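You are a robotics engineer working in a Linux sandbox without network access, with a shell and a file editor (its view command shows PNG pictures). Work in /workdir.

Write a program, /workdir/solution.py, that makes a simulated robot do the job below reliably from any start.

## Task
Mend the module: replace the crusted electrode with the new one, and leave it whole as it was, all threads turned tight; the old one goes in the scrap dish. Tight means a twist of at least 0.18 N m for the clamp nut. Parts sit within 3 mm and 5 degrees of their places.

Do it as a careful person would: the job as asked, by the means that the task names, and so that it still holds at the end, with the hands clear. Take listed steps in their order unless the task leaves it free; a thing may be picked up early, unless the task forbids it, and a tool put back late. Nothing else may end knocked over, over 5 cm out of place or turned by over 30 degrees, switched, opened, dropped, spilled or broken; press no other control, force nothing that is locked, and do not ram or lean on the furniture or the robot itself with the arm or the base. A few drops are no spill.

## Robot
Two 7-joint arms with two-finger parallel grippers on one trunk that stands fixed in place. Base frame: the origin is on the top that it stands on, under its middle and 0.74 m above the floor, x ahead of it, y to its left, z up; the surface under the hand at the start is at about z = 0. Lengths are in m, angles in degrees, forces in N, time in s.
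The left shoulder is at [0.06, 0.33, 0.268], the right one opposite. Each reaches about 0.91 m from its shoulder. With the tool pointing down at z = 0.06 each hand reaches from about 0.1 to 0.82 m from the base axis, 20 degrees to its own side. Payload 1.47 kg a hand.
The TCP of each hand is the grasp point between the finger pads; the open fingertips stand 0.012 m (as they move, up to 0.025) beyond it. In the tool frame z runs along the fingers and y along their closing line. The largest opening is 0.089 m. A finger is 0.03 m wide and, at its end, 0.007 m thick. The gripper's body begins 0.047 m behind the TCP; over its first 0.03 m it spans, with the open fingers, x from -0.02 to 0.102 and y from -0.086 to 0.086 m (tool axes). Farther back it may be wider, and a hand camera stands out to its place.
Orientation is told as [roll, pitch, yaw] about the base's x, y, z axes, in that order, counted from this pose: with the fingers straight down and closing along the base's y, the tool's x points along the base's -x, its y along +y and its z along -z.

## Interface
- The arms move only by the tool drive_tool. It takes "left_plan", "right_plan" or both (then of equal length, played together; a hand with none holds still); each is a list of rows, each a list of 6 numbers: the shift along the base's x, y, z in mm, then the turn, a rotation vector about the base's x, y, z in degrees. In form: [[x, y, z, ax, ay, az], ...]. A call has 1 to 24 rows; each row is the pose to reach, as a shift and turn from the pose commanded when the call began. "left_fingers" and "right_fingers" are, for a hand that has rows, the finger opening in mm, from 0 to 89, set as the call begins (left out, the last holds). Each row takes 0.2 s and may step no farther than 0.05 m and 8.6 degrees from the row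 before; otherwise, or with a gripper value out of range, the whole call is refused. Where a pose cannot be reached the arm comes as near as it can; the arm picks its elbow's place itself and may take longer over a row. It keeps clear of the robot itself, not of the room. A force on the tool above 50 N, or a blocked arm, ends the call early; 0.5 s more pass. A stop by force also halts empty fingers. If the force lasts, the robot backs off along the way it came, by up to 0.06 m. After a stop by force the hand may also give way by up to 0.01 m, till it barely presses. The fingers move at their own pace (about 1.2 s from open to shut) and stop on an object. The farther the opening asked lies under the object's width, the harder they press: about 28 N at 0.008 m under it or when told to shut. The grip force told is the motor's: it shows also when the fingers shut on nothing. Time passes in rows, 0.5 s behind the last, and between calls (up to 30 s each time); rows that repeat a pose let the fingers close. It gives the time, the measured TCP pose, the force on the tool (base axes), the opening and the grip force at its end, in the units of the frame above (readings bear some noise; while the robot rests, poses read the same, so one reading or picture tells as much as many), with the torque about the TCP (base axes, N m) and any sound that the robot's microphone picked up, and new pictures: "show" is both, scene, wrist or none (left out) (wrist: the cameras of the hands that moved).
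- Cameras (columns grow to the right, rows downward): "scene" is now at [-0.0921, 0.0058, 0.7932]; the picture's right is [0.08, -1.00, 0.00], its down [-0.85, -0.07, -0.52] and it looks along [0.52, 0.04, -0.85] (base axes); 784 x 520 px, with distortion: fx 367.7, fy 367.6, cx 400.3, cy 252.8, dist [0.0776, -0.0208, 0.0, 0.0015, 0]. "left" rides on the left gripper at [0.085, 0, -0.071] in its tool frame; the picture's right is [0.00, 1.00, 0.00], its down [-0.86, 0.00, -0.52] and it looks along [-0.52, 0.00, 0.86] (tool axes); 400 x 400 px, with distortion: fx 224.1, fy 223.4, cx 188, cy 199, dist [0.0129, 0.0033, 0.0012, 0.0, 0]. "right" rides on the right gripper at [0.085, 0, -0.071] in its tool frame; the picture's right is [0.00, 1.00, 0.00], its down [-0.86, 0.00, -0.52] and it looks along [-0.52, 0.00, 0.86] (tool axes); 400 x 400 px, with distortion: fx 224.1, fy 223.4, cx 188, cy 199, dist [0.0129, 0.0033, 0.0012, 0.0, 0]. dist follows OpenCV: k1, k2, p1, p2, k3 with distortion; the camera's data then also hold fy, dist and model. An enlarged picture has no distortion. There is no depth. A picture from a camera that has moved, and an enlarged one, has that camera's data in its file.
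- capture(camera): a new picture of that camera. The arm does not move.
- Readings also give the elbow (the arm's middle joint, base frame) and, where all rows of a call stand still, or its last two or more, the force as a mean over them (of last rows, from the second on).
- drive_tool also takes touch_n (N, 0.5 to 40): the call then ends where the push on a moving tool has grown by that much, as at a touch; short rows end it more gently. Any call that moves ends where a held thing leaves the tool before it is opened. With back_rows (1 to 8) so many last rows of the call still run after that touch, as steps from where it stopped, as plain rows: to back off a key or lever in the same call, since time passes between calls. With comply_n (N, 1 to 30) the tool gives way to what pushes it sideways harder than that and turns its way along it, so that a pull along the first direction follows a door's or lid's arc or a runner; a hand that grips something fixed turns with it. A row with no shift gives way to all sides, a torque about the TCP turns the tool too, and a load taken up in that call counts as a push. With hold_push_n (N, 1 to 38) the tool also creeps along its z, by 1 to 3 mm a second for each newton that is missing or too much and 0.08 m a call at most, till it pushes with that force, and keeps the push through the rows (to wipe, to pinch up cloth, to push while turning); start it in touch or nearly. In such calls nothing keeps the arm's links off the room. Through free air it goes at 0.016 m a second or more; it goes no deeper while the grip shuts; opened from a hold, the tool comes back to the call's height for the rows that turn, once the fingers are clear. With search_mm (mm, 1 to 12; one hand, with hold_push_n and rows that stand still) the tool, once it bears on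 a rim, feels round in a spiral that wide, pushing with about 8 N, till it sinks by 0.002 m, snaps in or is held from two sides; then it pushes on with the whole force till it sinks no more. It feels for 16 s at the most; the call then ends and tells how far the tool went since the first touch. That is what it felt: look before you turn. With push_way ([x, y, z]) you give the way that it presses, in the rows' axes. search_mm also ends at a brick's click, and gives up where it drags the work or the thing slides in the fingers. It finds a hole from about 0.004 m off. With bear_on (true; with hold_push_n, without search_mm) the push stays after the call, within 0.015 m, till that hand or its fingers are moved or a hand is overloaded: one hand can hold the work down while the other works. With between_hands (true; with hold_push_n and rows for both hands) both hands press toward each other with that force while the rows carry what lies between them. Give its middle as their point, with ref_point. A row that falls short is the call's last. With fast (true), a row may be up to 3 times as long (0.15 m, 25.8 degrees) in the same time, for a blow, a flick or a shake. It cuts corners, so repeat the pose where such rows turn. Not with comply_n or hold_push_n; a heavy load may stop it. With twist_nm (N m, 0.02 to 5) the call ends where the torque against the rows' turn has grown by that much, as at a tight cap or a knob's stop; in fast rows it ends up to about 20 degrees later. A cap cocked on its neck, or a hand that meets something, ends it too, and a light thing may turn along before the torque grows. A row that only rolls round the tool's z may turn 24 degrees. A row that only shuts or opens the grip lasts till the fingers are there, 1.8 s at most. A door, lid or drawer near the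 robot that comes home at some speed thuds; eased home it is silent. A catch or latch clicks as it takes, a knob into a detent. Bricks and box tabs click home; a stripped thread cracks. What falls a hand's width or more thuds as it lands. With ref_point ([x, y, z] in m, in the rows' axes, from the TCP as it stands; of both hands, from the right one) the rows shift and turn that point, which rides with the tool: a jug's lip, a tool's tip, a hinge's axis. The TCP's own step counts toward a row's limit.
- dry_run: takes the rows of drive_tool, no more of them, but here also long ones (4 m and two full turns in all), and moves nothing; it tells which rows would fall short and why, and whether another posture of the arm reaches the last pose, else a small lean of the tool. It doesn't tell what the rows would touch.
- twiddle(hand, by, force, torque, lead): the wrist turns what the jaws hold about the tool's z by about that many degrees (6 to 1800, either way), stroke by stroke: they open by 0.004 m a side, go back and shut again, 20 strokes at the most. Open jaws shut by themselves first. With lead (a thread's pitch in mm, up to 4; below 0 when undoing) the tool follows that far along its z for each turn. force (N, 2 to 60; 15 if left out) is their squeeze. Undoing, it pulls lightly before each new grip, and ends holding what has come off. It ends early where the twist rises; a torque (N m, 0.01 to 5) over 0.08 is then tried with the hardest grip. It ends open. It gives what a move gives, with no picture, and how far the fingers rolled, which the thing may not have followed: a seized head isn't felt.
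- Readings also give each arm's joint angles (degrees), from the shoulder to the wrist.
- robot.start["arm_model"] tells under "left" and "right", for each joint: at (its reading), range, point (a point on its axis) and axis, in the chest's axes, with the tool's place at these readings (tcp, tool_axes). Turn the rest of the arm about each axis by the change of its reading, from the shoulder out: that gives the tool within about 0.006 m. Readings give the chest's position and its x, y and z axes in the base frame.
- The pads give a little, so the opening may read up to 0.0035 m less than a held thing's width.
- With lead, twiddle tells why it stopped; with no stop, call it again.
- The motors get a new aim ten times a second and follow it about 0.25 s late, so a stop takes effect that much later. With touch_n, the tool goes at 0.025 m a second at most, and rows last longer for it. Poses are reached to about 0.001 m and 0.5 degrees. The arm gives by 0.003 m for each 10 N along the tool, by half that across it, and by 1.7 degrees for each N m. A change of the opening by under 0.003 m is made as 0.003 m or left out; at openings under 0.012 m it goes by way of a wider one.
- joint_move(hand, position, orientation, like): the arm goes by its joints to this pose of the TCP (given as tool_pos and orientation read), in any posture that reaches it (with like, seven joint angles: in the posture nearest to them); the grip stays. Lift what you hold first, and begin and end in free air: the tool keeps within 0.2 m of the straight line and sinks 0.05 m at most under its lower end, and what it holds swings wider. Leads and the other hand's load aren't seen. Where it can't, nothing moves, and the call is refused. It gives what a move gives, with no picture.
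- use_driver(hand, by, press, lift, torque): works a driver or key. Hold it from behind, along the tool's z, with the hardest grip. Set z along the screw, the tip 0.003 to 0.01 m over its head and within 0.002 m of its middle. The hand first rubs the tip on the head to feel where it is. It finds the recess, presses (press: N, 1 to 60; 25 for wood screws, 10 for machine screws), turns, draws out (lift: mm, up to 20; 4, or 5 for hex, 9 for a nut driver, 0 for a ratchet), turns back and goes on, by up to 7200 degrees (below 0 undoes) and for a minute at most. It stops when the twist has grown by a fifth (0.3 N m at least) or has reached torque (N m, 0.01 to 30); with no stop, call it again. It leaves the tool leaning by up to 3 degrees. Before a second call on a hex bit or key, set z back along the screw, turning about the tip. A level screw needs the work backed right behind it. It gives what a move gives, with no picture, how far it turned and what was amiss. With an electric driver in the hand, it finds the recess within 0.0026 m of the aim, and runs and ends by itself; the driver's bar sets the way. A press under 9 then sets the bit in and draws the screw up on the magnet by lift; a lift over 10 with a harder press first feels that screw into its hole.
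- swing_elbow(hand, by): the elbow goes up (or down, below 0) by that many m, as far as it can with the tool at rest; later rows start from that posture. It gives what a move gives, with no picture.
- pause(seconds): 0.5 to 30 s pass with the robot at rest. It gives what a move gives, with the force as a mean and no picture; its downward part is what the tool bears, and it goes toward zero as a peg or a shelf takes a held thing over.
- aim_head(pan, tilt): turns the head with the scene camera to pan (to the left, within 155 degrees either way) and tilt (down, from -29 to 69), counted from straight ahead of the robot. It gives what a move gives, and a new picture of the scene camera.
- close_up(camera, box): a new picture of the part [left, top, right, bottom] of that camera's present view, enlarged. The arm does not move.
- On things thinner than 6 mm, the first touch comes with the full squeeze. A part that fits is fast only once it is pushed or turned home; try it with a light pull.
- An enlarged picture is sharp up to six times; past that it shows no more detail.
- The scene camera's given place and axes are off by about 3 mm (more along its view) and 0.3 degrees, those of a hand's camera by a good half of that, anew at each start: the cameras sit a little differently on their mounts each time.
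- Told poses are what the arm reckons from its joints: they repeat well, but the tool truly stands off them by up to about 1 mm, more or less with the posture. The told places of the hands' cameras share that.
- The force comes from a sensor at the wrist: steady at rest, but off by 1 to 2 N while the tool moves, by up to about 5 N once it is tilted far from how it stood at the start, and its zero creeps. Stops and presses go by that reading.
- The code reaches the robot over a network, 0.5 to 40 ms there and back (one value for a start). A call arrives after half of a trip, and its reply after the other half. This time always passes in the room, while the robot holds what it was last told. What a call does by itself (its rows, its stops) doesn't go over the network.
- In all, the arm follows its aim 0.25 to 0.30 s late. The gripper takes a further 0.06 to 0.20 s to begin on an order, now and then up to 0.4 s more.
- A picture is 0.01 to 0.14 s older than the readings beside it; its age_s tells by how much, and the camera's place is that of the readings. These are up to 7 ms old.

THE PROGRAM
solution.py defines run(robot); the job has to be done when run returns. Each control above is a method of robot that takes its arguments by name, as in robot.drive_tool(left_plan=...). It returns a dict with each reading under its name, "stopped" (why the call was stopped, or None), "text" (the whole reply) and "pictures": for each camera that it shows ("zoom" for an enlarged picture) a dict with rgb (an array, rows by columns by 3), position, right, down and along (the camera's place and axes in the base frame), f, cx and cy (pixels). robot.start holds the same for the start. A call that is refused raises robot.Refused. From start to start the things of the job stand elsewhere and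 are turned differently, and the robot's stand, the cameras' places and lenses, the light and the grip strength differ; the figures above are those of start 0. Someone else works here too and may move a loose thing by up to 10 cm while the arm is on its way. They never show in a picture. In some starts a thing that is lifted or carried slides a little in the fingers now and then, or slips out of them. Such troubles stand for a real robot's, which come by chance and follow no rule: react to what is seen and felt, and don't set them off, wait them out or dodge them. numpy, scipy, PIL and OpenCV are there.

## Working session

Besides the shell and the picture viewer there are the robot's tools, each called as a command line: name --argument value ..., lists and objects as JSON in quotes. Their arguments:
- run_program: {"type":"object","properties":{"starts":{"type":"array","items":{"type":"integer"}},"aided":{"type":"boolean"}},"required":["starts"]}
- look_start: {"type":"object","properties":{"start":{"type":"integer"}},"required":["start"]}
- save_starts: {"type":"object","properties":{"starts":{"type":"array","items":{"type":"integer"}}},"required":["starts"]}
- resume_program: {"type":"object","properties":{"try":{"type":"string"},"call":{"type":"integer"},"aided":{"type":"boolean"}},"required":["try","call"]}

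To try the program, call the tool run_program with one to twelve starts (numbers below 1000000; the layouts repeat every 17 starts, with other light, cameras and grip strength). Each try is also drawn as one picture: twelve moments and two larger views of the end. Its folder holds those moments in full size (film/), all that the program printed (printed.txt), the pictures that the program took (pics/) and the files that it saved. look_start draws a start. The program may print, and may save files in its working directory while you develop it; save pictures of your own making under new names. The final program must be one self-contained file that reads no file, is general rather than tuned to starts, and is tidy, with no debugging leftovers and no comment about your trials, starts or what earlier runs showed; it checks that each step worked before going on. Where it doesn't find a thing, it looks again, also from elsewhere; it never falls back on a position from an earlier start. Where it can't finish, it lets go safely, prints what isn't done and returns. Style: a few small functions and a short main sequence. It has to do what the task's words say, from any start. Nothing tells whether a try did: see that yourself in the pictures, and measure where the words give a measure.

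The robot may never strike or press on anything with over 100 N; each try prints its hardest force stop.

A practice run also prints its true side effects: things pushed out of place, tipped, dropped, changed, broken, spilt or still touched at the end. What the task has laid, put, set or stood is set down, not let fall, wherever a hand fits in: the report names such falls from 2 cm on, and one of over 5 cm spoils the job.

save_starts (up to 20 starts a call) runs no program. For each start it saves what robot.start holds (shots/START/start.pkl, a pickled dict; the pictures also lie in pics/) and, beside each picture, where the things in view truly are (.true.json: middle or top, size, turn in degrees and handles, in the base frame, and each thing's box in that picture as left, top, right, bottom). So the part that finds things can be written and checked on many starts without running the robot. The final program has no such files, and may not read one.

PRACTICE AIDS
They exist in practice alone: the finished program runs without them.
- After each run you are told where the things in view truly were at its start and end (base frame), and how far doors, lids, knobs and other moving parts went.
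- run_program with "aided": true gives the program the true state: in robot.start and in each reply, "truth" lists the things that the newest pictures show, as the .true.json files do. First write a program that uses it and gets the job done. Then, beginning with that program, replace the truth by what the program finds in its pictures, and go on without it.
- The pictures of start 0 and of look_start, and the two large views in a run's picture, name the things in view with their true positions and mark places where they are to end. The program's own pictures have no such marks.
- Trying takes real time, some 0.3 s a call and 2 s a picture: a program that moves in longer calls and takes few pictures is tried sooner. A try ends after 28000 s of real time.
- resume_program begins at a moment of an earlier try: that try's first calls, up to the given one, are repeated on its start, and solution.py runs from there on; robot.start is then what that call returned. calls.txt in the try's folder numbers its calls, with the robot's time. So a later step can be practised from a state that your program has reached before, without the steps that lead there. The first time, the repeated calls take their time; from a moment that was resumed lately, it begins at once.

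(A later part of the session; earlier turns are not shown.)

```bash
cd /workdir; cat src/d_plan.py
```

```text
# ---------------------------------------------------------------- the bench, and planning on it

TRUNK = np.array([[-0.01, 0, z, 0.055 if z < 0.1 else 0.04] for z in np.arange(0.03, 0.6, 0.04)])
ROOMY = 0.03  # a clearance past which more does not matter
HEADROOM = 0.014  # under what is carried
MOST_LEAN = 62  # of the tool


class Bench:
    """The robot's arms and all that is known of the things before them."""

    def __init__(self, robot):
        self.robot, self.readings = robot, dict(robot.start)
        self.arms = [Arm(robot, side, self.readings) for side in ("left", "right")]
        self.module, self.cover, self.bar, self.dish = make_module(), make_cover(), make_bar(), make_dish()
        self.nuts = [make_nut(x) for x in STUDS]
        self.old = make_electrode("crusted electrode", -0.028, RED, BROWN)
        self.new = make_electrode("new electrode", -0.028, RED, seated=False)
        self.others = [make_electrode("electrode", x, cap) for x, cap in ((-0.056, YELLOW), (0, GREEN), (0.028, BLUE))]
        self.leaflet = make_leaflet()
        self.parts = [self.module, self.dish, self.leaflet, self.cover, *self.nuts, self.bar, self.old, self.new]
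        bases = [[*arm.shoulder[:2, 3], z, 0.068] for arm in self.arms for z in (0.03, 0.08, 0.13)]
        self.stands = np.r_[TRUNK, bases]
        self.map, self.worker = None, None

    def other(self, arm):
        return self.arms[1 - self.arms.index(arm)]

    def pose_of(self, part):
        return self.module.pose @ part.seat if part.seated else part.pose

    def anchor(self, part):
        """What has to be found to know where a part is."""
        return self.module if part.seated else part

    def marks_of(self, part):
        """What a camera sees of a part; of the module, also of what shows of the parts in it."""
        if part is not self.module:
            return part.marks
        shown = [self.cover, *self.nuts] if self.bar.seated else self.others
        return part.marks + [(apply(inner.seat, inner.marks[0][0]), inner.marks[0][1]) for inner in shown if inner.seated]

    def things(self, ignore=()):
        """Balls that fill the things on the bench. What is in the module is ignored with it."""
        ignore = [*ignore, *(arm.load for arm in self.arms)]
        present = [part for part in self.parts
                   if self.anchor(part).pose is not None and part not in ignore and self.anchor(part) not in ignore]
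        return np.concatenate([np.zeros((0, 4))] + [moved(self.pose_of(part), part.shape) for part in present])

    def obstacles(self, arm, ignore=()):
        return np.r_[self.things(ignore), self.stands, self.other(arm).at_home]

    def clearance(self, arm, joints, obstacles):
        body = arm.body(joints)
        to_things = (cdist(body[:, :3], obstacles[:, :3]) - obstacles[:, 3]).min(1)
        gaps = np.minimum(to_things, self.map.to_wall(body) if self.map else 1) - body[:, 3]
        return min(gaps.min(), 3 * bottom_of(body[:10 + len(PALM)]), ROOMY)

    def ease(self, arm, joints, obstacles):
        """How good a posture is: its clearance, less if the joints are near their ends."""
        return -1.0 if joints is None else min(self.clearance(arm, joints, obstacles), 0.002 * arm.slack(joints))


def hover(arm, pose):
    """A pose over the given one at which the hand and its load are clear of the loose parts."""
    return arm.within_reach(at(z=max(0, CLEAR_Z - bottom_of(arm.hand(pose)))) @ pose)


def rise(arm):
    """Draw the hand up, straight at first, until it is clear of the loose parts."""
    if arm.is_low:
        arm.lift(0.025, 0.008)
        arm.move(hover(arm, arm.pose), 0.015)


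def travel(bench, arm, goal):
    """Go through free air to a pose, by the lowest way that keeps clear of everything."""
    other = bench.other(arm)
    if apart(other.pose, other.home) > 0.01 and goal is not arm.home:
        travel(bench, other, other.home)
    obstacles, start, end = bench.obstacles(arm), arm.joints, arm.solve(goal)

    def risk(route):
        samples = [joints for a, b in zip([start] + route, route)
                   for joints in np.linspace(a, b, int(np.abs(b - a).max() / 6) + 4)[1:]]
        gaps = np.array([bench.clearance(arm, joints, obstacles) for joints in samples])
        return ((1 - gaps / ROOMY) ** 3).mean() + 5 * max(0, 1 - gaps.min() / 0.015) ** 2

    def by_way_of(height):
        ups = [at(z=height - pose[2, 3]) @ pose for pose in (arm.pose, goal) if pose[2, 3] < height - 0.01]
        return [arm.solve(arm.within_reach(pose)) for pose in ups] + [end]

    routes = [(risk([end]), [end])]
    for height in (0.26, 0.32, 0.38, 0.44, 0.5):
        if routes[-1][0] > 0.05 * len(routes):
            route = by_way_of(height)
            routes.append((risk(route) + 0.03 * len(routes), route))
    len(routes) > 1 and log("travel", arm.side, [round(r, 2) for r, _ in routes])  # DEV
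    try:
        for joints in min(routes, key=lambda option: option[0])[1]:
            arm.swing(joints)
    except Blocked:
        arm.mishaps.append(goal)
        raise


def rise_needed(shape, obstacles):
    """How far some balls have to rise to pass over the bench and the obstacles."""
    over = (shape[:, 3:] + obstacles[:, 3] + HEADROOM) ** 2 - cdist(shape[:, :2], obstacles[:, :2], "sqeuclidean")
    rises = (obstacles[:, 2] + np.sqrt(np.abs(over)) - shape[:, 2:3])[over > 0]
    return rises.max(initial=HEADROOM - bottom_of(shape))


def low_way(bench, arm, goal):
    """Tool poses that lead to just over a goal, low over what is on the way; None if the arm cannot follow them."""
    obstacles, joints, end = bench.obstacles(arm), arm.joints, arm.solve(goal)
    if end is None:
        return None
    count = int(max(np.abs(end - joints).max() / 4, apart(arm.pose, goal) / 0.008)) + 2
    track = [arm.pose] + [arm.linkage(between)[2] for between in np.linspace(joints, end, count)[1:]]
    heights = [pose[2, 3] + rise_needed(arm.hand(pose), obstacles[obstacles[:, 2] < 0.3]) for pose in track]
    way = [at(z=height - pose[2, 3]) @ pose for pose, height in zip(track, ndimage.maximum_filter1d(heights, 3))]
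    for pose in way:
        joints = arm.solve(pose, joints)
        if bench.ease(arm, joints, obstacles) < 0.006:
            return None
    return None if arm.solve(goal, joints) is None else way


def carry(bench, arm, goal):
    """Take what the hand holds to a point over a tool pose, and no higher than is needed."""
    way = low_way(bench, arm, goal)
    log("carry", arm.load.name, way and "%d up to %.3f, ends %.3f over" % (len(way), max(p[2, 3] for p in way), way[-1][2, 3] - goal[2, 3]))  # DEV
    if way:
        with suppress(Blocked):
            return arm.follow(way)
        log("carry blocked", arm.readings["stopped"], arm.joints, arm.readings["text"][:300])  # DEV
    rise(arm)
    travel(bench, arm, hover(arm, goal))


def clear_of(tool, floor):
    """A tool pose, raised until the fingertips are clear of a level floor."""
    return at(z=max(0, floor - apply(tool, box(0.03, 0.04, FINGERTIP, FINGERTIP))[:, 2].min())) @ tool


def grips(part, pose=at(), any_way=False):
    """Tool poses at which the fingers can take a part at a pose: from over its top, or in any way."""
    yaws = range(0, 360, 30 if part.round else 90 if any_way else 180)
    pitches = [0, 180] + [sign * pitch for sign in (1, -1) for pitch in (20, 33, 45, 60, 90, 120, 135, 150)]
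    skews = (0, 15, -15) if any_way and "electrode" in part.name and tilt_of(pose) < 1 and pose[2, 3] < 0.01 else (0,)
    tools = []
    for yaw, pitch, skew in product(yaws, pitches if any_way else [0], skews):
        grip = at(*part.knob.mean(0), yaw + skew, pitch) @ DOWN @ at(z=0.015 - FINGERTIP)
        tool = clear_of(pose @ clear_of(grip, part.knob[:, 2].min()), 0.001)
        if tilt_of(tool @ DOWN) < MOST_LEAN and abs(tool[2, 1]) < 0.45 and part.width(np.linalg.inv(grip)) < 0.06:
            tools.append(tool)
    return tools


def hold_of(part, pose, tool):
    """How a part at a pose comes to lie in the tool's frame when the fingers shut on it."""
    hold = np.linalg.inv(tool) @ pose
    across, middle = hold[1, :3] * [1, 1, 0], apply(hold, part.knob.mean(0))
    turn = np.cross(hold[:3, :3] @ (across if part.round else across.round()), [0, 1, 0])
    return frame(middle * [1, 0, 1], Rotation.from_rotvec(turn).as_matrix()) @ at(*-middle) @ hold


def landing(part, hold):
    """The most upright pose, on the origin, in which a part can be set down from a hold."""
    held = DOWN @ hold
    lean = np.degrees(np.arctan2(held[0, 2], held[2, 2]))
    rests = [part.resting(at(yaw=-yaw_of(held)) @ at(pitch=tilt - lean) @ held) for tilt in (0, 90, -90, 180)]
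    tools = [rest @ np.linalg.inv(hold) for rest in rests]
    return rests[np.argmax([tilt_of(tool @ DOWN) < MOST_LEAN + 3 and bottom_of(moved(tool, PALM)) > 0.005 for tool in tools])]


def ease_at(bench, arm, pose, obstacles):
    """How well an arm can come down to a tool pose; less where it has failed before."""
    joints = arm.solve(pose)
    ease = bench.ease(arm, joints, obstacles)
    if ease > -0.02:
        try:
            above = arm.solve(hover(arm, pose))
        except Setback:
            return -1.0
        ease = min(ease, *(bench.clearance(arm, between, obstacles) for between in (above, (above + joints) / 2)))
    return ease - 0.012 * sum(matches(pose, failed, 0.2, 25) and apart(pose, failed) < 0.06 for failed in arm.mishaps)


def best_pose(bench, arm, poses, ignore, drawbacks=0):
    """Of some tool poses, the easiest for an arm (the least turn decides among equals), and its ease."""
    obstacles = bench.obstacles(arm, ignore)
    eases = np.array([ease_at(bench, arm, pose, obstacles) for pose in poses]) - drawbacks
    turns = np.array([abs(wrap(yaw_of(pose) - yaw_of(arm.pose))) for pose in poses])
    best = np.argmax(eases - 1e-5 * turns)
    return poses[best], eases[best]


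def best_grip(bench, arm, part, any_way=False):
    """The best tool pose for taking a part, and its ease: one that leans little and suits what comes next."""
    pose, seat = bench.pose_of(part), bench.module.pose @ part.seat
    tools = grips(part, pose, any_way)
    if not tools:
        raise Setback(f"the {part.name} lies so that it cannot be taken")
    holds = [hold_of(part, pose, tool) for tool in tools]
    drawbacks = 1e-4 * np.array([tilt_of(tool @ DOWN) + 2 * np.linalg.norm(difference(pose, tool @ hold)[3:])
                                 + 3 * tilt_of(landing(part, hold)) for tool, hold in zip(tools, holds)])
    if part in (bench.cover, bench.bar) and not any_way:
        obstacles = bench.obstacles(arm, [part, bench.module])
        drawbacks -= [min(0.015, ease_at(bench, arm, seat @ np.linalg.inv(hold), obstacles)) for hold in holds]
    in_module = apart(pose, seat) < 0.015 and pose[2, 3] > 0.03
    return best_pose(bench, arm, tools, [part, bench.module] if in_module else [part], drawbacks - drawbacks.min())


def stroke_range(bench, arm, place):
    """Tool yaws (low, middle, high) through which the hand can turn at a place; it sets out from the middle."""
    obstacles = bench.obstacles(arm, [bench.module])

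    def farthest(middle, step, least):
        joints, reached = None, middle
        for yaw in middle + step * np.arange(14):
            joints = arm.solve(at(*place[:3, 3], yaw) @ DOWN, joints)
            if bench.ease(arm, joints, obstacles) < least:
                break
            reached = yaw
        return reached

    x, y = (place - arm.shoulder)[:2, 3]
    for least in (0.018, 0.01, 0.003):
        ranges = [(farthest(middle, -10, least), middle, farthest(middle, 10, least))
                  for middle in np.degrees(np.arctan2(y, x)) + 180 + np.array([0, 50, -50, 100, -100])]
        widest = max(ranges, key=lambda yaws: round(yaws[2] - yaws[0]))
        if widest[2] - widest[0] > 100:
            break
    return widest


def ease_in_dish(bench, arm):
    return best_pose(bench, arm, grips(bench.old, bench.dish.pose) + grips(bench.old, bench.dish.pose @ at(yaw=90)), [bench.dish])[1]


def merit(bench, arm):
    """How well an arm is placed for the work on the module, and for the ways to and from it."""
    work = min(best_grip(bench, arm, part)[1] for part in (bench.cover, *bench.nuts))
    if work < 0.005:
        return work - 1
    strokes = [np.ptp(stroke_range(bench, arm, grips(nut, bench.pose_of(nut))[0])) for nut in bench.nuts]
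    errands = sum(ease > 0.008 for ease in (best_grip(bench, arm, bench.new)[1], ease_in_dish(bench, arm)))
    _, way = free_place(bench, arm, arm, bench.cover, np.linalg.inv(grips(bench.cover)[0]))
    return min(work, 0.02) + 5e-5 * min(strokes) + 0.004 * errands - 0.025 * way


def free_place(bench, arm, taker, part, hold):
    """A bare place where an arm can set a part down and the taker can have it again, and the cost of going there."""
    points = level_grid(arm.shoulder[:2, 3], 0.66, 0.02).reshape(-1, 3)
    points = points[(bench.map.read(bench.map.bare, points) > 0.02) & (points[:, 0] > 0.05)]
    yaws, rest = np.repeat(np.arange(0, 360, 20), len(points)), landing(part, hold)
    points, tool = np.tile(points, (18, 1)), rest @ np.linalg.inv(hold)
    length, width, height = np.ptp(apply(rest, part.corners), axis=0)
    along = np.c_[np.cos(np.radians(yaws)), np.sin(np.radians(yaws)), 0 * yaws]
    spine = points + np.linspace(-0.5, 0.5, 7)[:, None, None] * (length - width) * along
    things, elbow_room = bench.things()[:, :3], apply(bench.pose_of(bench.new), disc(1.7 * height, 0))
    bare, inland, spare = (bench.map.read(layer, spine).min(0) - width / 2 for layer in (
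        bench.map.bare, bench.map.inland, bench.map.distance_to(np.r_[things, elbow_room])))
    way, turn = np.linspace(points, bench.module.pose[:3, 3], 12), np.abs(wrap(yaws + yaw_of(tool) - yaw_of(arm.pose)))
    behind = bench.map.read(bench.map.distance_to(things[things[:, 2] > CLEAR_Z]), way).min(0) < 0.04
    cost = np.linalg.norm(way[0] - way[-1], axis=1) + 4e-4 * turn + 0.3 * behind + np.maximum(0.2 - inland, 0)
    order, obstacles = np.argsort(cost), bench.obstacles(arm)
    for care, limit in ((1, 0.35), (0.7, 0.5), (0.7, np.inf), (0.4, np.inf)):
        fits = (cost < limit) & (bare > care * 0.03) & (spare > care * (0.05 + 0.5 * height))
        for index in order[fits[order]]:
            spot = at(*points[index], yaws[index])
            if (all(0.22 + 0.1 * care < apart(spot, each.shoulder) < 0.68 for each in (arm, taker))
                    and ease_at(bench, arm, spot @ tool, obstacles) > care * 0.028
                    and best_pose(bench, taker, grips(part, spot), [part])[1] > care * 0.028):
                return spot @ rest, cost[index]
    raise Setback(f"there is no room to set the {part.name} down")
```

```bash
cd /workdir; sed -n 1,300p src/e_job.py
```

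```text
# ---------------------------------------------------------------- finding things

SURE, FAIR, LIKELY = 0.8, 0.55, 0.45  # shares of an outline that must be found


def aim_head(bench, pan):
    return View(bench.robot.aim_head(pan=pan, tilt=62)["pictures"]["scene"])


def sightings(bench, views, part, rests, centre, radius):
    """Where a part may be, as (share, pose) with the best first, leaving out the places of the other things."""
    taken, distinct = bench.things([part]), []
    hits = [hit for view, rest in product(views, rests) for hit in find(view, bench.marks_of(part), rest, centre, radius)]
    for share, pose in sorted(hits, key=lambda hit: -hit[0]):
        gaps = (cdist(apply(pose, part.shape[:, :3]), taken[:, :3]) - taken[:, 3]).min(1, initial=1)
        if share > LIKELY and np.mean(gaps < 0.004) < 0.3 and not any(
                matches(pose, other, 0.004, 10) or part.round and np.abs(pose - other)[:, 2:].max() < 0.004
                for _, other in distinct):
            distinct.append((share, pose))
    return distinct


def sweep(bench, part, ways, views=()):
    """Sightings of a part on the whole bench: in the views given, then with the head and the hands turned."""
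    def best_in(batch):
        hits = sightings(bench, batch, part, [part.resting(way) for way in ways], [*BenchMap.CENTRE, 0], 0.68)
        log("sweep", part.name, ["%.2f %.3f %.3f" % (s, *p[:2, 3]) for s, p in hits[:6]])  # DEV
        return hits[:4]

    yield from best_in(views)
    for pan in (0, 45, -45, 100, -100):
        for arm in bench.arms:
            travel(bench, arm, arm.within_reach(at(z=-0.04) @ arm.home @ at(yaw=pan)))
        yield from best_in([aim_head(bench, pan), *(arm.look() for arm in bench.arms)])
    raise Setback(f"the {part.name} is nowhere to be seen")


def relocate(part, pose):
    """Note a part's new pose; all parts look alike from both ends, so it keeps its direction."""
    part.pose = pose @ at(yaw=180 * (pose[:3, 0] @ part.pose[:3, 0] < 0))


def lose(part, why):
    """Note that a part has to be looked for; gives the setback to raise."""
    part.lost = True
    return Setback(f"the {part.name} {why}")


def locate(bench, arm, part):
    """Find a part again with the hand's camera, as someone may have moved it; gives the view if it shows it."""
    view, part = arm.look(), bench.anchor(part)
    pose, (share,), _ = fit([view], bench.marks_of(part), part.pose, mount=MOUNT * (arm is not bench.worker))
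    log("locate", part.name, round(share, 2), change(part.pose, pose), against_truth(part, pose))  # DEV
    if share < SURE:
        hits = sightings(bench, [view], part, [at(*-part.pose[:2, 3]) @ part.pose], [*part.pose[:2, 3], 0], 0.13)
        if hits and hits[0][0] > max(share + 0.1, FAIR):
            share, pose = hits[0]
            log("   sighted", round(share, 2), change(part.pose, pose), against_truth(part, pose))  # DEV
    if share < LIKELY:
        return None
    relocate(part, pose)
    return view


def look_over(bench, arm, part, choose):
    """Hover over the tool pose that `choose` gives, and follow the part until that pose stays put."""
    goal = choose()
    for _ in range(5):
        travel(bench, arm, hover(arm, goal))
        view = locate(bench, arm, part)
        if view is None:
            break
        before, goal = goal, choose()
        if matches(before, goal, 0.02, 20):
            return view, goal
    raise lose(bench.anchor(part), "is not where it was")


def look_at_module(bench):
    """Find the module with the worker's hand crosswise over it."""
    arm, spots = bench.worker, [at(z=0.19, yaw=yaw) @ DOWN @ at(-0.075) for yaw in (90, 270)]
    return look_over(bench, arm, bench.module, lambda: best_pose(
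        bench, arm, [hover(arm, bench.module.pose @ spot) for spot in spots], [bench.module])[0])[0]


def look_round(bench, arm, place):
    """Four views of a place from over it, with the wrist turned different ways."""
    low, _, high = stroke_range(bench, arm, at(*place[:2, 3], 0.205))
    views = []
    for z, yaw in zip((0.26, 0.205, 0.26, 0.205), np.linspace(low, high, 4)):
        pose = at(*place[:2, 3], z, yaw) @ DOWN
        options = [arm.within_reach(at(z=more) @ pose) for more in (0, 0.08, 0.16)]
        travel(bench, arm, best_pose(bench, arm, options, [], np.array([0, 0.015, 0.016]))[0])
        views.append(arm.look())
    return views


def inspect(bench, part, place):
    """Look round a place for a part that may lie there in any way; True if it is found."""
    arm = min(bench.arms, key=lambda each: apart(each.shoulder, place) - 0.25 * (each is bench.worker))
    views, module, rests = look_round(bench, arm, place), bench.module.pose, [part.resting(way) for way in part.ways]

    def judge(guess, freedom, doubt):
        pose, shares, _ = fit(views, bench.marks_of(part), guess, freedom, spans=WIDE)
        return np.sort(shares)[1:].mean() - doubt, pose

    hits, verdicts = sightings(bench, views, part, rests, [*place[:2, 3], 0], 0.25)[:8], []
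    near_seat = part.seat is not None and apart(place, module) < 0.22
    if near_seat:
        hits += [hit for z in (0.045, 0.1) for hit in sightings(bench, views, part, rests, [*module[:2, 3], z], 0.13)[:5]]
        verdicts += [judge(at(*place[:2, 3], z, yaw_of(place)), TUMBLED, 0.1) for z in np.arange(0.045, place[2, 3], 0.01)]
        verdicts += [judge(module @ part.seat, ON_BENCH, -0.05)]
    verdicts += [judge(pose, *model) for _, pose in hits for model in ((ON_BENCH, 0), (TUMBLED, 0.1))]
    score, pose = max(verdicts, key=lambda verdict: verdict[0], default=(0, None))
    show_verdicts(part, verdicts, views)  # DEV
    if score > LIKELY:
        part.pose = bench.pose_of(part)
        part.seated = near_seat and tilt_of(pose) < 4 and matches(pose, module @ part.seat, 0.003, 360)
        relocate(part, pose)
    return score > LIKELY


def recover(bench, part):
    """Find a lost part: near where it was, or else wherever something looks like it."""
    tried, leads = [bench.pose_of(part)], sweep(bench, part, part.ways)
    while not inspect(bench, part, tried[-1]):
        tried.append(next(pose for _, pose in leads if all(apart(pose, place) > 0.08 for place in tried)))


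def survey(bench):
    """Raise the hands out of the way, find everything and choose the arm for the work."""
    def spot(part, least):
        part.pose = next(pose for share, pose in sweep(bench, part, [UPRIGHT], views) if share > least)

    for arm in bench.arms:
        arm.lift(0.43 - arm.pose[2, 3], 0.04)
    for arm in bench.arms:
        arm.swing(arm.solve(arm.home))
    views = [aim_head(bench, 0), *(arm.look() for arm in bench.arms)]
    spot(bench.module, 0.65)
    bench.leaflet.pose = find_leaflet(views[0], bench.module.pose[:3, 3])
    spot(bench.dish, 0.5)
    spot(bench.new, 0.73)
    known = np.concatenate([bench.things(), bench.stands[bench.stands[:, 2] < 0.3], *(arm.at_home for arm in bench.arms)])
    bench.map = BenchMap(views[0], known, [bench.module.pose, bench.dish.pose, at(0.13, 0.13), at(0.13, -0.13)])
    bench.worker = max(bench.arms, key=lambda arm: merit(bench, arm))
    log("worker", bench.worker.side, np.round(bench.map.walls, 2).tolist())  # DEV


def calibrate(bench):
    """Learn how the worker's camera really sits, from several views of the module."""
    arm, module = bench.worker, bench.module
    views = look_round(bench, arm, module.pose)
    pose, shares, correction = fit(views, bench.marks_of(module), module.pose, mount=MOUNT, spans=WIDE)
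    log("calibrate", shares.round(2), change(np.eye(4), correction), against_truth(module, pose))  # DEV
    if shares.mean() < FAIR or shares.min() < 0.3:
        raise lose(module, "is not seen alike from all sides")
    module.pose, arm.correction = pose, arm.correction @ correction


def find_direction(bench):
    """The open module's ends differ only by the colours of the electrodes."""
    view, module = look_at_module(bench), bench.module
    shares = [fit([view], bench.marks_of(module), module.pose @ at(yaw=yaw))[1][0] for yaw in (0, 180)]
    log("direction", np.round(shares, 2))  # DEV
    if shares[1] > shares[0]:
        for electrode in (bench.old, bench.new, *bench.others):
            electrode.seat = at(-2 * electrode.seat[0, 3]) @ electrode.seat
    confirm(bench, bench.old, view)


def confirm(bench, part, view):
    """Make sure that a view shows a part where it is thought to be."""
    pose, (share,), _ = fit([view], part.marks[:1], bench.pose_of(part))
    log("confirm", part.name, round(share, 2), change(bench.pose_of(part), pose))  # DEV
    if share < LIKELY or apart(pose, bench.pose_of(part)) > 0.005:
        raise lose(part, "is not in its place")


# ---------------------------------------------------------------- taking and placing

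def lower_to(arm, goal):
    """Go to a pose among things, slowly enough to stop at a touch."""
    if arm.move(goal, 0.005, touch_n=6) or not matches(arm.pose, goal, 0.004, 5):
        arm.mishaps.append(goal)
        raise Setback(f"the {arm.side} hand touched something on its way down")


def close_on(arm, part, squeeze=0.012):
    """Shut the fingers on a part and make sure that it is between them."""
    width = part.width(np.linalg.inv(arm.pose) @ part.pose)
    arm.fingers(width - squeeze)
    part.round or log("gap", part.name, arm.read("finger_gap"), arm.read("grasp_force"), arm.read("contact_force"))  # DEV
    if not width - 0.004 < arm.read("finger_gap") < width + 0.002:
        raise Setback(f"the fingers missed the {part.name}")


def see_hold(arm, freedom=SLIDING):
    """Note how the held part lies in the fingers."""
    spans = WIDE if freedom is SLIDING else WIDE[3:]
    pose, (share,), _ = fit([arm.look()], arm.load.marks, arm.pose @ arm.hold, freedom, spans=spans)
    log("hold", arm.load.name, round(share, 2), change(arm.hold, np.linalg.inv(arm.pose) @ pose), held(arm))  # DEV
    if share > 0.3:
        arm.hold = np.linalg.inv(arm.pose) @ pose


def let_go(arm, place):
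    part, arm.load = arm.load, None
    part.pose = place
    arm.fingers(part.width(arm.hold) + 0.012)
    rise(arm)


def push(arm):
    """The force with which the hand bears down; below 0 for a pull."""
    return arm.read("contact_force")[2]


def pick_up(arm, part):
    """With the fingers shut on a part: see how it lies in them, and draw it off its place."""
    arm.load, arm.hold = part, hold_of(part, part.pose, arm.pose)
    see_hold(arm, ON_BENCH)
    height = 0.026 if part.seated else 0.008
    height = staged_pull(arm, part, height)  # DEV
    arm.lift(height, 0.004)
    log("lifted", arm.read("contact_force"))  # DEV
    if push(arm) < -9:
        arm.lift(-height, 0.004)
        let_go(arm, part.pose)
        raise lose(part, "does not come off")
    part.seated = part.lost = False


def take(bench, arm, part, any_way=False):
    _, tool = look_over(bench, arm, part, lambda: best_grip(bench, arm, part, any_way)[0])
    grip, back = np.linalg.inv(bench.pose_of(part)) @ tool, at(z=-0.04)
    log("take", part.name, arm.side, "lean %.0f tilt %.0f" % (tilt_of(tool @ DOWN), tilt_of(bench.pose_of(part))))  # DEV
    if ease_at(bench, arm, tool, bench.obstacles(arm, [part, bench.module])) < -0.02:
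        raise lose(part, "is out of reach")
    arm.fingers(part.width(np.linalg.inv(grip)) + 0.03)
    lower_to(arm, tool @ back)
    if not locate(bench, arm, part) or apart(tool, bench.pose_of(part) @ grip) > 0.015:
        raise Setback(f"the {part.name} has moved")
    part.pose = bench.pose_of(part)
    arm.move(part.pose @ grip @ back)
    lower_to(arm, part.pose @ grip)
    arm.settle(part.pose @ grip)
    close_on(arm, part)
    pick_up(arm, part)


def set_down(bench, arm, place):
    """Carry what the hand holds to a place, lower it until it stands, and let go."""
    goal = place @ np.linalg.inv(arm.hold)
    carry(bench, arm, goal)
    arm.move(at(z=0.012) @ goal, 0.005, touch_n=4)
    touched = arm.move(at(z=-0.008) @ goal, 0.002, touch_n=3)
    log("set_down", arm.load.name, bool(touched), change(goal, arm.pose), place[:3, 3].round(3), round(tilt_of(place)))  # DEV
    if not touched or arm.pose[2, 3] > goal[2, 3] + 0.018:
        bench.map.rule_out(place)
        raise Setback(f"the {arm.load.name} finds no rest there")
    let_go(arm, place)


def park(bench, arm, taker):
    set_down(bench, arm, free_place(bench, arm, taker, arm.load, arm.hold)[0])


def relay(bench, part, taker):
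    """Move a part, with the hand that can best take it, to a free place where the taker can have it."""
    if part.seated:
        arm = bench.worker
        (unscrew if part.round else take)(bench, arm, part)
    else:
        arm = max(bench.arms, key=lambda each: best_grip(bench, each, part, True)[1] + 0.003 * (each is taker))
        take(bench, arm, part, any_way=True)
    park(bench, arm, taker)


def make_handy(bench, arm, part):
    """See to it that a part stands upright where an arm can easily take it from above."""
    for _ in range(4):
        if arm is bench.worker if part.seated else tilt_of(part.pose) < 5 and best_grip(bench, arm, part)[1] > 0.008:
            return
        relay(bench, part, arm)
    raise Setback(f"the {part.name} cannot be stood within reach")


def rock(arm, radius):
    """Press lightly while circling and swaying, so that a held part finds its way in."""
    phase = np.arange(1, 25) * np.pi / 24
    circle = radius * np.sin(phase)[:, None] * np.c_[np.cos(6 * phase), np.sin(6 * phase)]
    arm.drive(np.c_[circle, np.zeros((24, 3)), 400 * radius * np.sin(4 * phase)], hold_push_n=4)


def feel_round(arm, radius):
    arm.drive(np.zeros((3, 6)), hold_push_n=5, search_mm=1000 * radius)


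def hook_on(arm, place):
```

```bash
cd /workdir; sed -n 300,600p src/e_job.py; cat dev/devlog.py dev/build.py dev/ed.py dev/off.py
```

```text
def hook_on(arm, place):
    """Bring one end of the cover down over the module's plate first, then level it."""
    goal, tilted = (pose @ np.linalg.inv(arm.hold) for pose in (place, place @ at(0.0012, pitch=1.5)))
    if not arm.move(at(z=0.014) @ tilted, 0.005, touch_n=4):
        arm.move(at(z=-0.003) @ tilted, 0.002, touch_n=3)
    sway = np.outer(0.0015 * np.sin(np.arange(1, 13) * np.pi / 6), place[:3, 1])
    arm.drive(np.c_[sway, np.zeros((12, 3))], hold_push_n=4)
    arm.shift(difference(tilted, goal) * [1, 1, 0, 1, 1, 1], 0.0005, 0.2, hold_push_n=4)


def press_home(arm):
    """Push the held cover down, harder and harder, until it snaps in."""
    steps = 0
    while "snap" not in arm.heard and push(arm) < 40 and steps < 20:
        arm.lift(-0.002, 0.001)
        steps += 1
    log("pressed", steps, arm.read("contact_force"), arm.heard)  # DEV
    arm.lift(0.002 * steps, 0.004)
    if "snap" not in arm.heard:
        raise Setback("the cover does not snap in")


def is_down(arm, place):
    """Whether the held part has come down to a place; it may have slid in the fingers on the way."""
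    def height():
        return (arm.pose @ arm.hold - place)[2, 3]

    if height() > 0.002:
        see_hold(arm)
    log("is_down", arm.load.name, change(place, arm.pose @ arm.hold), arm.read("contact_force"))  # DEV
    return height() < 0.002


def insert(bench, arm, part, entry):
    """Put the held part into the module; it begins to go in at `entry` over where it comes to rest."""
    turns = range(0, 360, 30) if part.round else (0, 180) if part is bench.new else (0,)
    goals = [bench.module.pose @ part.seat @ at(yaw=yaw) @ np.linalg.inv(arm.hold) for yaw in turns]
    place = best_pose(bench, arm, goals, [bench.module])[0] @ arm.hold
    carry(bench, arm, place @ np.linalg.inv(arm.hold))
    see_hold(arm)
    goal = place @ np.linalg.inv(arm.hold)
    if part is bench.cover:
        lower_to(arm, at(z=0.03) @ goal)
        hook_on(arm, place)
    else:
        lower_to(arm, at(z=entry + 0.008) @ goal)
        arm.settle(at(z=entry + 0.006) @ goal)
        arm.move(at(z=-0.005) @ goal, 0.002, touch_n=3)
    remedies = [(rock, 0.0012), (rock, 0.002), (rock, 0.0028)]
    remedies.insert(0 if part in (bench.new, bench.bar) else 3, (feel_round, 0.003))
    while not is_down(arm, place):
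        if not remedies:
            raise Setback(f"the {part.name} does not go in")
        remedy, radius = remedies.pop(0)
        remedy(arm, radius)
    if part is bench.cover:
        press_home(arm)
    part.seated = True
    let_go(arm, place)


# ---------------------------------------------------------------- the nuts

AJAR, SOFT, HARD = 0.0356, 0.006, 0.018  # the fingers' opening between strokes; squeezes under a nut's width


def stroke_start(bench, nut, yaw):
    return grips(nut, at(*bench.pose_of(nut)[:3, 3], yaw))[0]


def straddle(bench, arm, nut, sense):
    """Bring the open fingers round a nut, the wrist's axis on its stud, ready to turn it.

    `sense` is 1 for undoing and -1 for doing up. Gives the yaw at which a stroke begins, and its angle.
    """
    arm.fingers(AJAR + 0.022)
    look_at_module(bench)
    yaws = stroke_range(bench, arm, stroke_start(bench, nut, 0))[::sense]
    if np.ptp(yaws) < 50:
        raise Setback("there is no room to turn the nut")
    nut.pose, above = bench.pose_of(nut), at(z=0.024) @ stroke_start(bench, nut, yaws[1])
    travel(bench, arm, hover(arm, above))
    lower_to(arm, above)
    views = [arm.look()]
    arm.spin(yaws[0] - yaws[1])
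    seen, shares, _ = fit(views + [arm.look()], nut.marks[:1], nut.pose, ON_BENCH + [0, 0, 0.003, 0, 0, 0])
    log("straddle", np.round(yaws), shares.round(2), change(nut.pose, seen))  # DEV
    if shares.mean() < LIKELY:
        raise lose(nut, "is not on its stud")
    bench.module.pose = at(*(seen - nut.pose)[:2, 3]) @ bench.module.pose
    nut.seat[2, 3] = np.clip(seen[2, 3], NUT_DOWN, NUT_FREE)
    arm.fingers(AJAR)
    lower_to(arm, stroke_start(bench, nut, yaws[0]))
    arm.settle(stroke_start(bench, nut, yaws[0]))
    return yaws[0], yaws[2] - yaws[0]


def turn_nut(arm, nut, stroke, squeeze, **options):
    """Grip a nut and turn it through a stroke, following its thread; gives the angle that it went."""
    def height_after(angle):
        return np.clip(nut.seat[2, 3] + PITCH * angle / 360, NUT_DOWN, NUT_FREE)

    close_on(arm, nut, squeeze)
    yaw = yaw_of(arm.pose)
    stopped = arm.spin(stroke, 0 if "hold_push_n" in options else height_after(stroke) - nut.seat[2, 3], **options)
    angle = stroke / 2 + wrap(yaw_of(arm.pose) - yaw - stroke / 2)
    nut.seat[2, 3] = height_after(angle)
    log("stroke", round(angle), "%.1f" % (1000 * (nut.seat[2, 3] - NUT_DOWN)), arm.read("contact_force"), twist(arm), stopped and stopped[:40])  # DEV
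    return angle, stopped


def wind_back(bench, arm, nut, yaw, stroke):
    """Let go of a nut and return to the beginning of the stroke."""
    arm.fingers(AJAR)
    arm.spin(-stroke / 2 - wrap(yaw_of(arm.pose) - yaw - stroke / 2))
    if not matches(arm.pose, stroke_start(bench, nut, yaw), 0.0009, 5):
        arm.settle(stroke_start(bench, nut, yaw))


def unscrew(bench, arm, nut):
    """Turn a nut off its stud, stroke by stroke, and lift it."""
    yaw, stroke = straddle(bench, arm, nut, 1)
    for count in range(int(3600 / stroke)):
        at_top = nut.seat[2, 3] >= NUT_FREE
        turn_nut(arm, nut, stroke, HARD if at_top or not count else SOFT)
        if at_top:
            start = arm.pose
            if not arm.lift(0.004, 0.001, touch_n=2.5):
                nut.pose = arm.pose @ np.linalg.inv(grips(nut)[0])
                return pick_up(arm, nut)
            log("tug", count, arm.read("contact_force"))  # DEV
            arm.move(start)
        wind_back(bench, arm, nut, yaw, stroke)
    raise Setback("the nut does not come off")


def twist(arm):
    return arm.read("wrist_torque")[2]


def tighten(arm, nut):
    """Turn a nut that seems to be down a little at a time; True once it is tight."""
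    rest = twist(arm)
    close_on(arm, nut, HARD)
    for _ in range(25):
        arm.spin(-2)
        if twist(arm) - rest > TIGHT:
            log("tight", _, twist(arm), rest, arm.read("contact_force"))  # DEV
            return True
    return False


def screw_down(bench, arm, nut):
    """Turn a nut that sits on its stud down to the bar, and tighten it."""
    yaw, stroke = straddle(bench, arm, nut, -1)
    turned, expected, balks = 0, 360 * (nut.seat[2, 3] - NUT_DOWN) / PITCH, 0
    while turned < expected + 1100 and balks < 3:
        angle, stopped = turn_nut(arm, nut, stroke, SOFT, twist_nm=0.1, **({"hold_push_n": 3} if turned < 300 else {}))
        turned, balks = turned - angle, balks + 1 if angle > -30 else 0
        wind_back(bench, arm, nut, yaw, stroke)
        if stopped and turned > expected - 700:
            log("down", turned, expected)  # DEV
            if tighten(arm, nut):
                nut.seat[2, 3] = NUT_DOWN
                arm.fingers(AJAR)
                return rise(arm)
            wind_back(bench, arm, nut, yaw, stroke)
    raise lose(nut, "does not run down its thread")


# ---------------------------------------------------------------- the job

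def take_off(bench, part):
    if part.seated:
        relay(bench, part, bench.worker)


def scrap(bench, part):
    """Stand a part in the scrap dish."""
    def over_dish(hold):
        spots = [at(x, 0, 0.004, yaw) for x in (0, 0.012, -0.012) for yaw in range(0, 360, 45)]
        return best_pose(bench, arm, [bench.dish.pose @ spot @ np.linalg.inv(hold) for spot in spots], [bench.dish])[0]

    def look_at_dish():
        return look_over(bench, arm, bench.dish, lambda: over_dish(np.linalg.inv(grips(part)[0])))[0]

    arm = max(bench.arms, key=lambda each: ease_in_dish(bench, each) + 0.025 * (each is bench.worker))
    make_handy(bench, arm, part)
    look_at_dish()
    take(bench, arm, part)
    carry(bench, arm, over_dish(arm.hold))
    if not locate(bench, arm, bench.dish):
        raise lose(bench.dish, "is not where it was")
    set_down(bench, arm, over_dish(arm.hold) @ arm.hold)
    confirm(bench, part, look_at_dish())


def put_on(bench, part, entry):
    if not part.seated:
        make_handy(bench, bench.worker, part)
        look_at_module(bench)
        take(bench, bench.worker, part)
        insert(bench, bench.worker, part, entry)
    confirm(bench, part, look_at_module(bench))


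def fasten(bench, nut):
    put_on(bench, nut, 0.005)
    screw_down(bench, bench.worker, nut)


def withdraw(bench):
    for arm in bench.arms:
        travel(bench, arm, arm.home)


def regroup(bench):
    """Get the hands empty and clear; find what has been lost, and stand it on the bench."""
    for arm in bench.arms:
        if arm.load:
            park(bench, arm, bench.worker)
        elif arm.is_low:
            arm.fingers(min(0.089, arm.read("finger_gap") + 0.012))
            rise(arm)
    for part in bench.parts:
        if part.lost:
            recover(bench, part)
            if part.seat is not None:
                relay(bench, part, bench.worker)
            part.lost = False


def attempt(bench, step, *arguments):
    """Do a step; after a setback, regroup and try it again."""
    for tries_left in range(7, -1, -1):
        try:
            regroup(bench)
            return step(bench, *arguments)
        except Setback as setback:
            log("SETBACK", setback)  # DEV
            if not tries_left:
                raise


def give_up(bench):
    """Put down what is held, right where it is, and draw the hands back."""
    for arm in bench.arms:
        with suppress(Setback):
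            if arm.load:
                arm.lift(-0.3, 0.005, touch_n=3)
                let_go(arm, arm.pose @ arm.hold)
            arm.fingers(min(0.089, arm.read("finger_gap") + 0.012))
            rise(arm)
    with suppress(Setback):
        withdraw(bench)


def run(robot):
    bench = Bench(robot)
    watch(bench)  # DEV
    steps = [("find the parts", survey),
             ("measure the module", calibrate),
             ("take the cover off", take_off, bench.cover),
             *(("take a nut off", take_off, nut) for nut in bench.nuts),
             ("take the bar off", take_off, bench.bar),
             ("find the crusted electrode", find_direction),
             ("scrap the crusted electrode", scrap, bench.old),
             ("fit the new electrode", put_on, bench.new, 0.022),
             ("put the bar on", put_on, bench.bar, 0.023),
             *(("screw a nut tight", fasten, nut) for nut in bench.nuts),
             ("put the cover on", put_on, bench.cover, 0.008),
             ("draw the hands back", withdraw)]
    for done, (name, *step) in enumerate(steps):
        log("==", name)  # DEV
        try:
            attempt(bench, *step)
        except Setback as setback:
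            give_up(bench)
            print(f"Stopped because {setback}. Not done:", ", ".join(step[0] for step in steps[done:]))
            return
_B=[]
def watch(b):
    _B.append(b); np.set_printoptions(suppress=True,linewidth=200); 
    try: np.set_printoptions(legacy='1.25')
    except Exception: pass
def log(*a):
    t=_B[0].readings.get('time',0) if _B else 0
    with open('log.txt','a') as f: print('%6.1f'%t,*a,file=f)
    if a[0] in ('SETBACK',): print('%6.1f'%t,*a)
def change(a,b):
    d=difference(a,b); return '(%.1f %.1f %.1f | %.1f %.1f %.1f)'%tuple(d*np.repeat([1000,1],3))
def held(arm):
    return 'knob %s'%np.round(1000*apply(arm.hold,arm.load.knob.mean(0)),1)
_N={'module':'electrode module','cover':'electrode cover','nut':'clamp nut','bar':'clamp bar','dish':'scrap dish'}
def _truths(part):
    T=_B[0].readings.get('truth') or []
    return [t for t in (T['things'] if isinstance(T,dict) else T) if t['name']==_N.get(part.name,part.name) and 'centre' in t]
def against_truth(part,pose):
    T=_truths(part)
    if not T: return ''
    k=apply(pose,part.corners); c=(k.min(0)+k.max(0))/2
    t=min(T,key=lambda t:np.linalg.norm(np.array(t['centre'][:2])-c[:2]))
    return 'truth err %.1f %.1f yaw %.1f z %.3f/%.3f tilt %s/%.0f'%(*(1000*(c[:2]-t['centre'][:2])),wrap(yaw_of(pose)-t['yaw'],180),t['centre'][2],c[2],t['tilt'],tilt_of(pose))
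def after_slip(arm,part,reply):
    log('slip',part.name,'at',part.pose[:3,3].round(3),reply['stopped'])
def show_verdicts(part,verdicts,views):
    log('inspect',part.name,[{k:t[k] for k in ('centre','yaw','tilt')} for t in _truths(part)])
    for s,p in sorted(verdicts,key=lambda v:-v[0])[:5]: log('    %.2f'%s,p[:3,3].round(3),'tilt %.0f'%tilt_of(p),against_truth(part,p))
def staged_pull(arm,part,height):
    if not part.seated or part.round: return height
    F=[]; z=arm.pose[2,3]
    for k in range(12):
        arm.lift(.002); F.append(round(float(push(arm)),1))
        if arm.pose[2,3]>z+.004 and F[-1]>-4: break
    log('pull',part.name,F); return height-.002*len(F)
import sys,re
src='\n\n'.join(open(f'/workdir/src/{n}.py').read().strip('\n')+'\n' for n in ('a_base','b_vision','c_arm','d_plan','e_job'))
if 'final' in sys.argv: src=''.join(l for l in src.splitlines(True) if not l.rstrip().endswith('# DEV'))
else: src+='\n'+open('/workdir/dev/devlog.py').read()
open('/workdir/solution.py','w').write(src); compile(src,'s','exec'); print(len(src.splitlines()),'lines')
A,B,C,D,J=(f'/workdir/src/{n}.py' for n in ('a_base','b_vision','c_arm','d_plan','e_job'))
def sub(f,a,b):
    s=open(f).read(); assert s.count(a)==1,(f,s.count(a),a); open(f,'w').write(s.replace(a,b))
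def between(f,a,b,new):
    s=open(f).read(); i=s.index(a); j=s.index(b,i+1) if b else len(s); open(f,'w').write(s[:i]+new+s[j:])
import sys,time,pickle,glob; sys.path.insert(0,'/workdir/dev')
from data import *
def log(*a): pass
exec(''.join(open(f'/workdir/src/{n}.py').read() for n in ('a_base','b_vision','c_arm','d_plan','e_job')))
np.set_printoptions(suppress=True,precision=3,linewidth=200)
DISH={9:(.226,-.174,-119),11:(.203,-.178,-71)}
class Fake: start=pickle.load(open('/workdir/shots/0/start.pkl','rb'))
def setq(a,q):
    T=a.linkage(q)[2]; a.readings.update({a.side+'_joint angles':q,a.side+'_tool_pos':T[:3,3],a.side+'_orientation':Rotation.from_matrix((T@DOWN)[:3,:3]).as_euler('xyz',degrees=True)})
def tr(s):
    t=truth(s%17)
    if s%17 in DISH: e=DISH[s%17]; t['scrap dish']=dict(centre=e[:2],yaw=e[2])
    return t
def setup(s,d):
    t=tr(s); b=Bench(Fake); P=lambda n: at(*t[n]['centre'][:2],yaw=t[n]['yaw'])
    b.module.pose,b.new.pose,b.dish.pose,b.leaflet.pose=P('electrode module'),P('new electrode'),P('scrap dish'),P('module leaflet')
    for a in b.arms: setq(a,a.solve(a.home))
    known=np.concatenate([b.things(),b.stands[b.stands[:,2]<.3],*[a.at_home for a in b.arms]])
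    b.map=BenchMap(View(d['scene']),known,[b.module.pose,b.dish.pose,at(.13,.13),at(.13,-.13)]); return b
def run_surveys(run):
    out=[]
    for d in sorted(glob.glob(f'/workdir/runs/{run}_start*')):
        f=sorted(glob.glob(d+'/pics/*.png')); i=[k for k,x in enumerate(f) if x.endswith('scene.png') and '/000_' not in x][0]
        out.append((int(d.split('start')[1]),{x.split('_')[-1][:-4]:load(x) for x in f[i:i+3]}))
    return out
```

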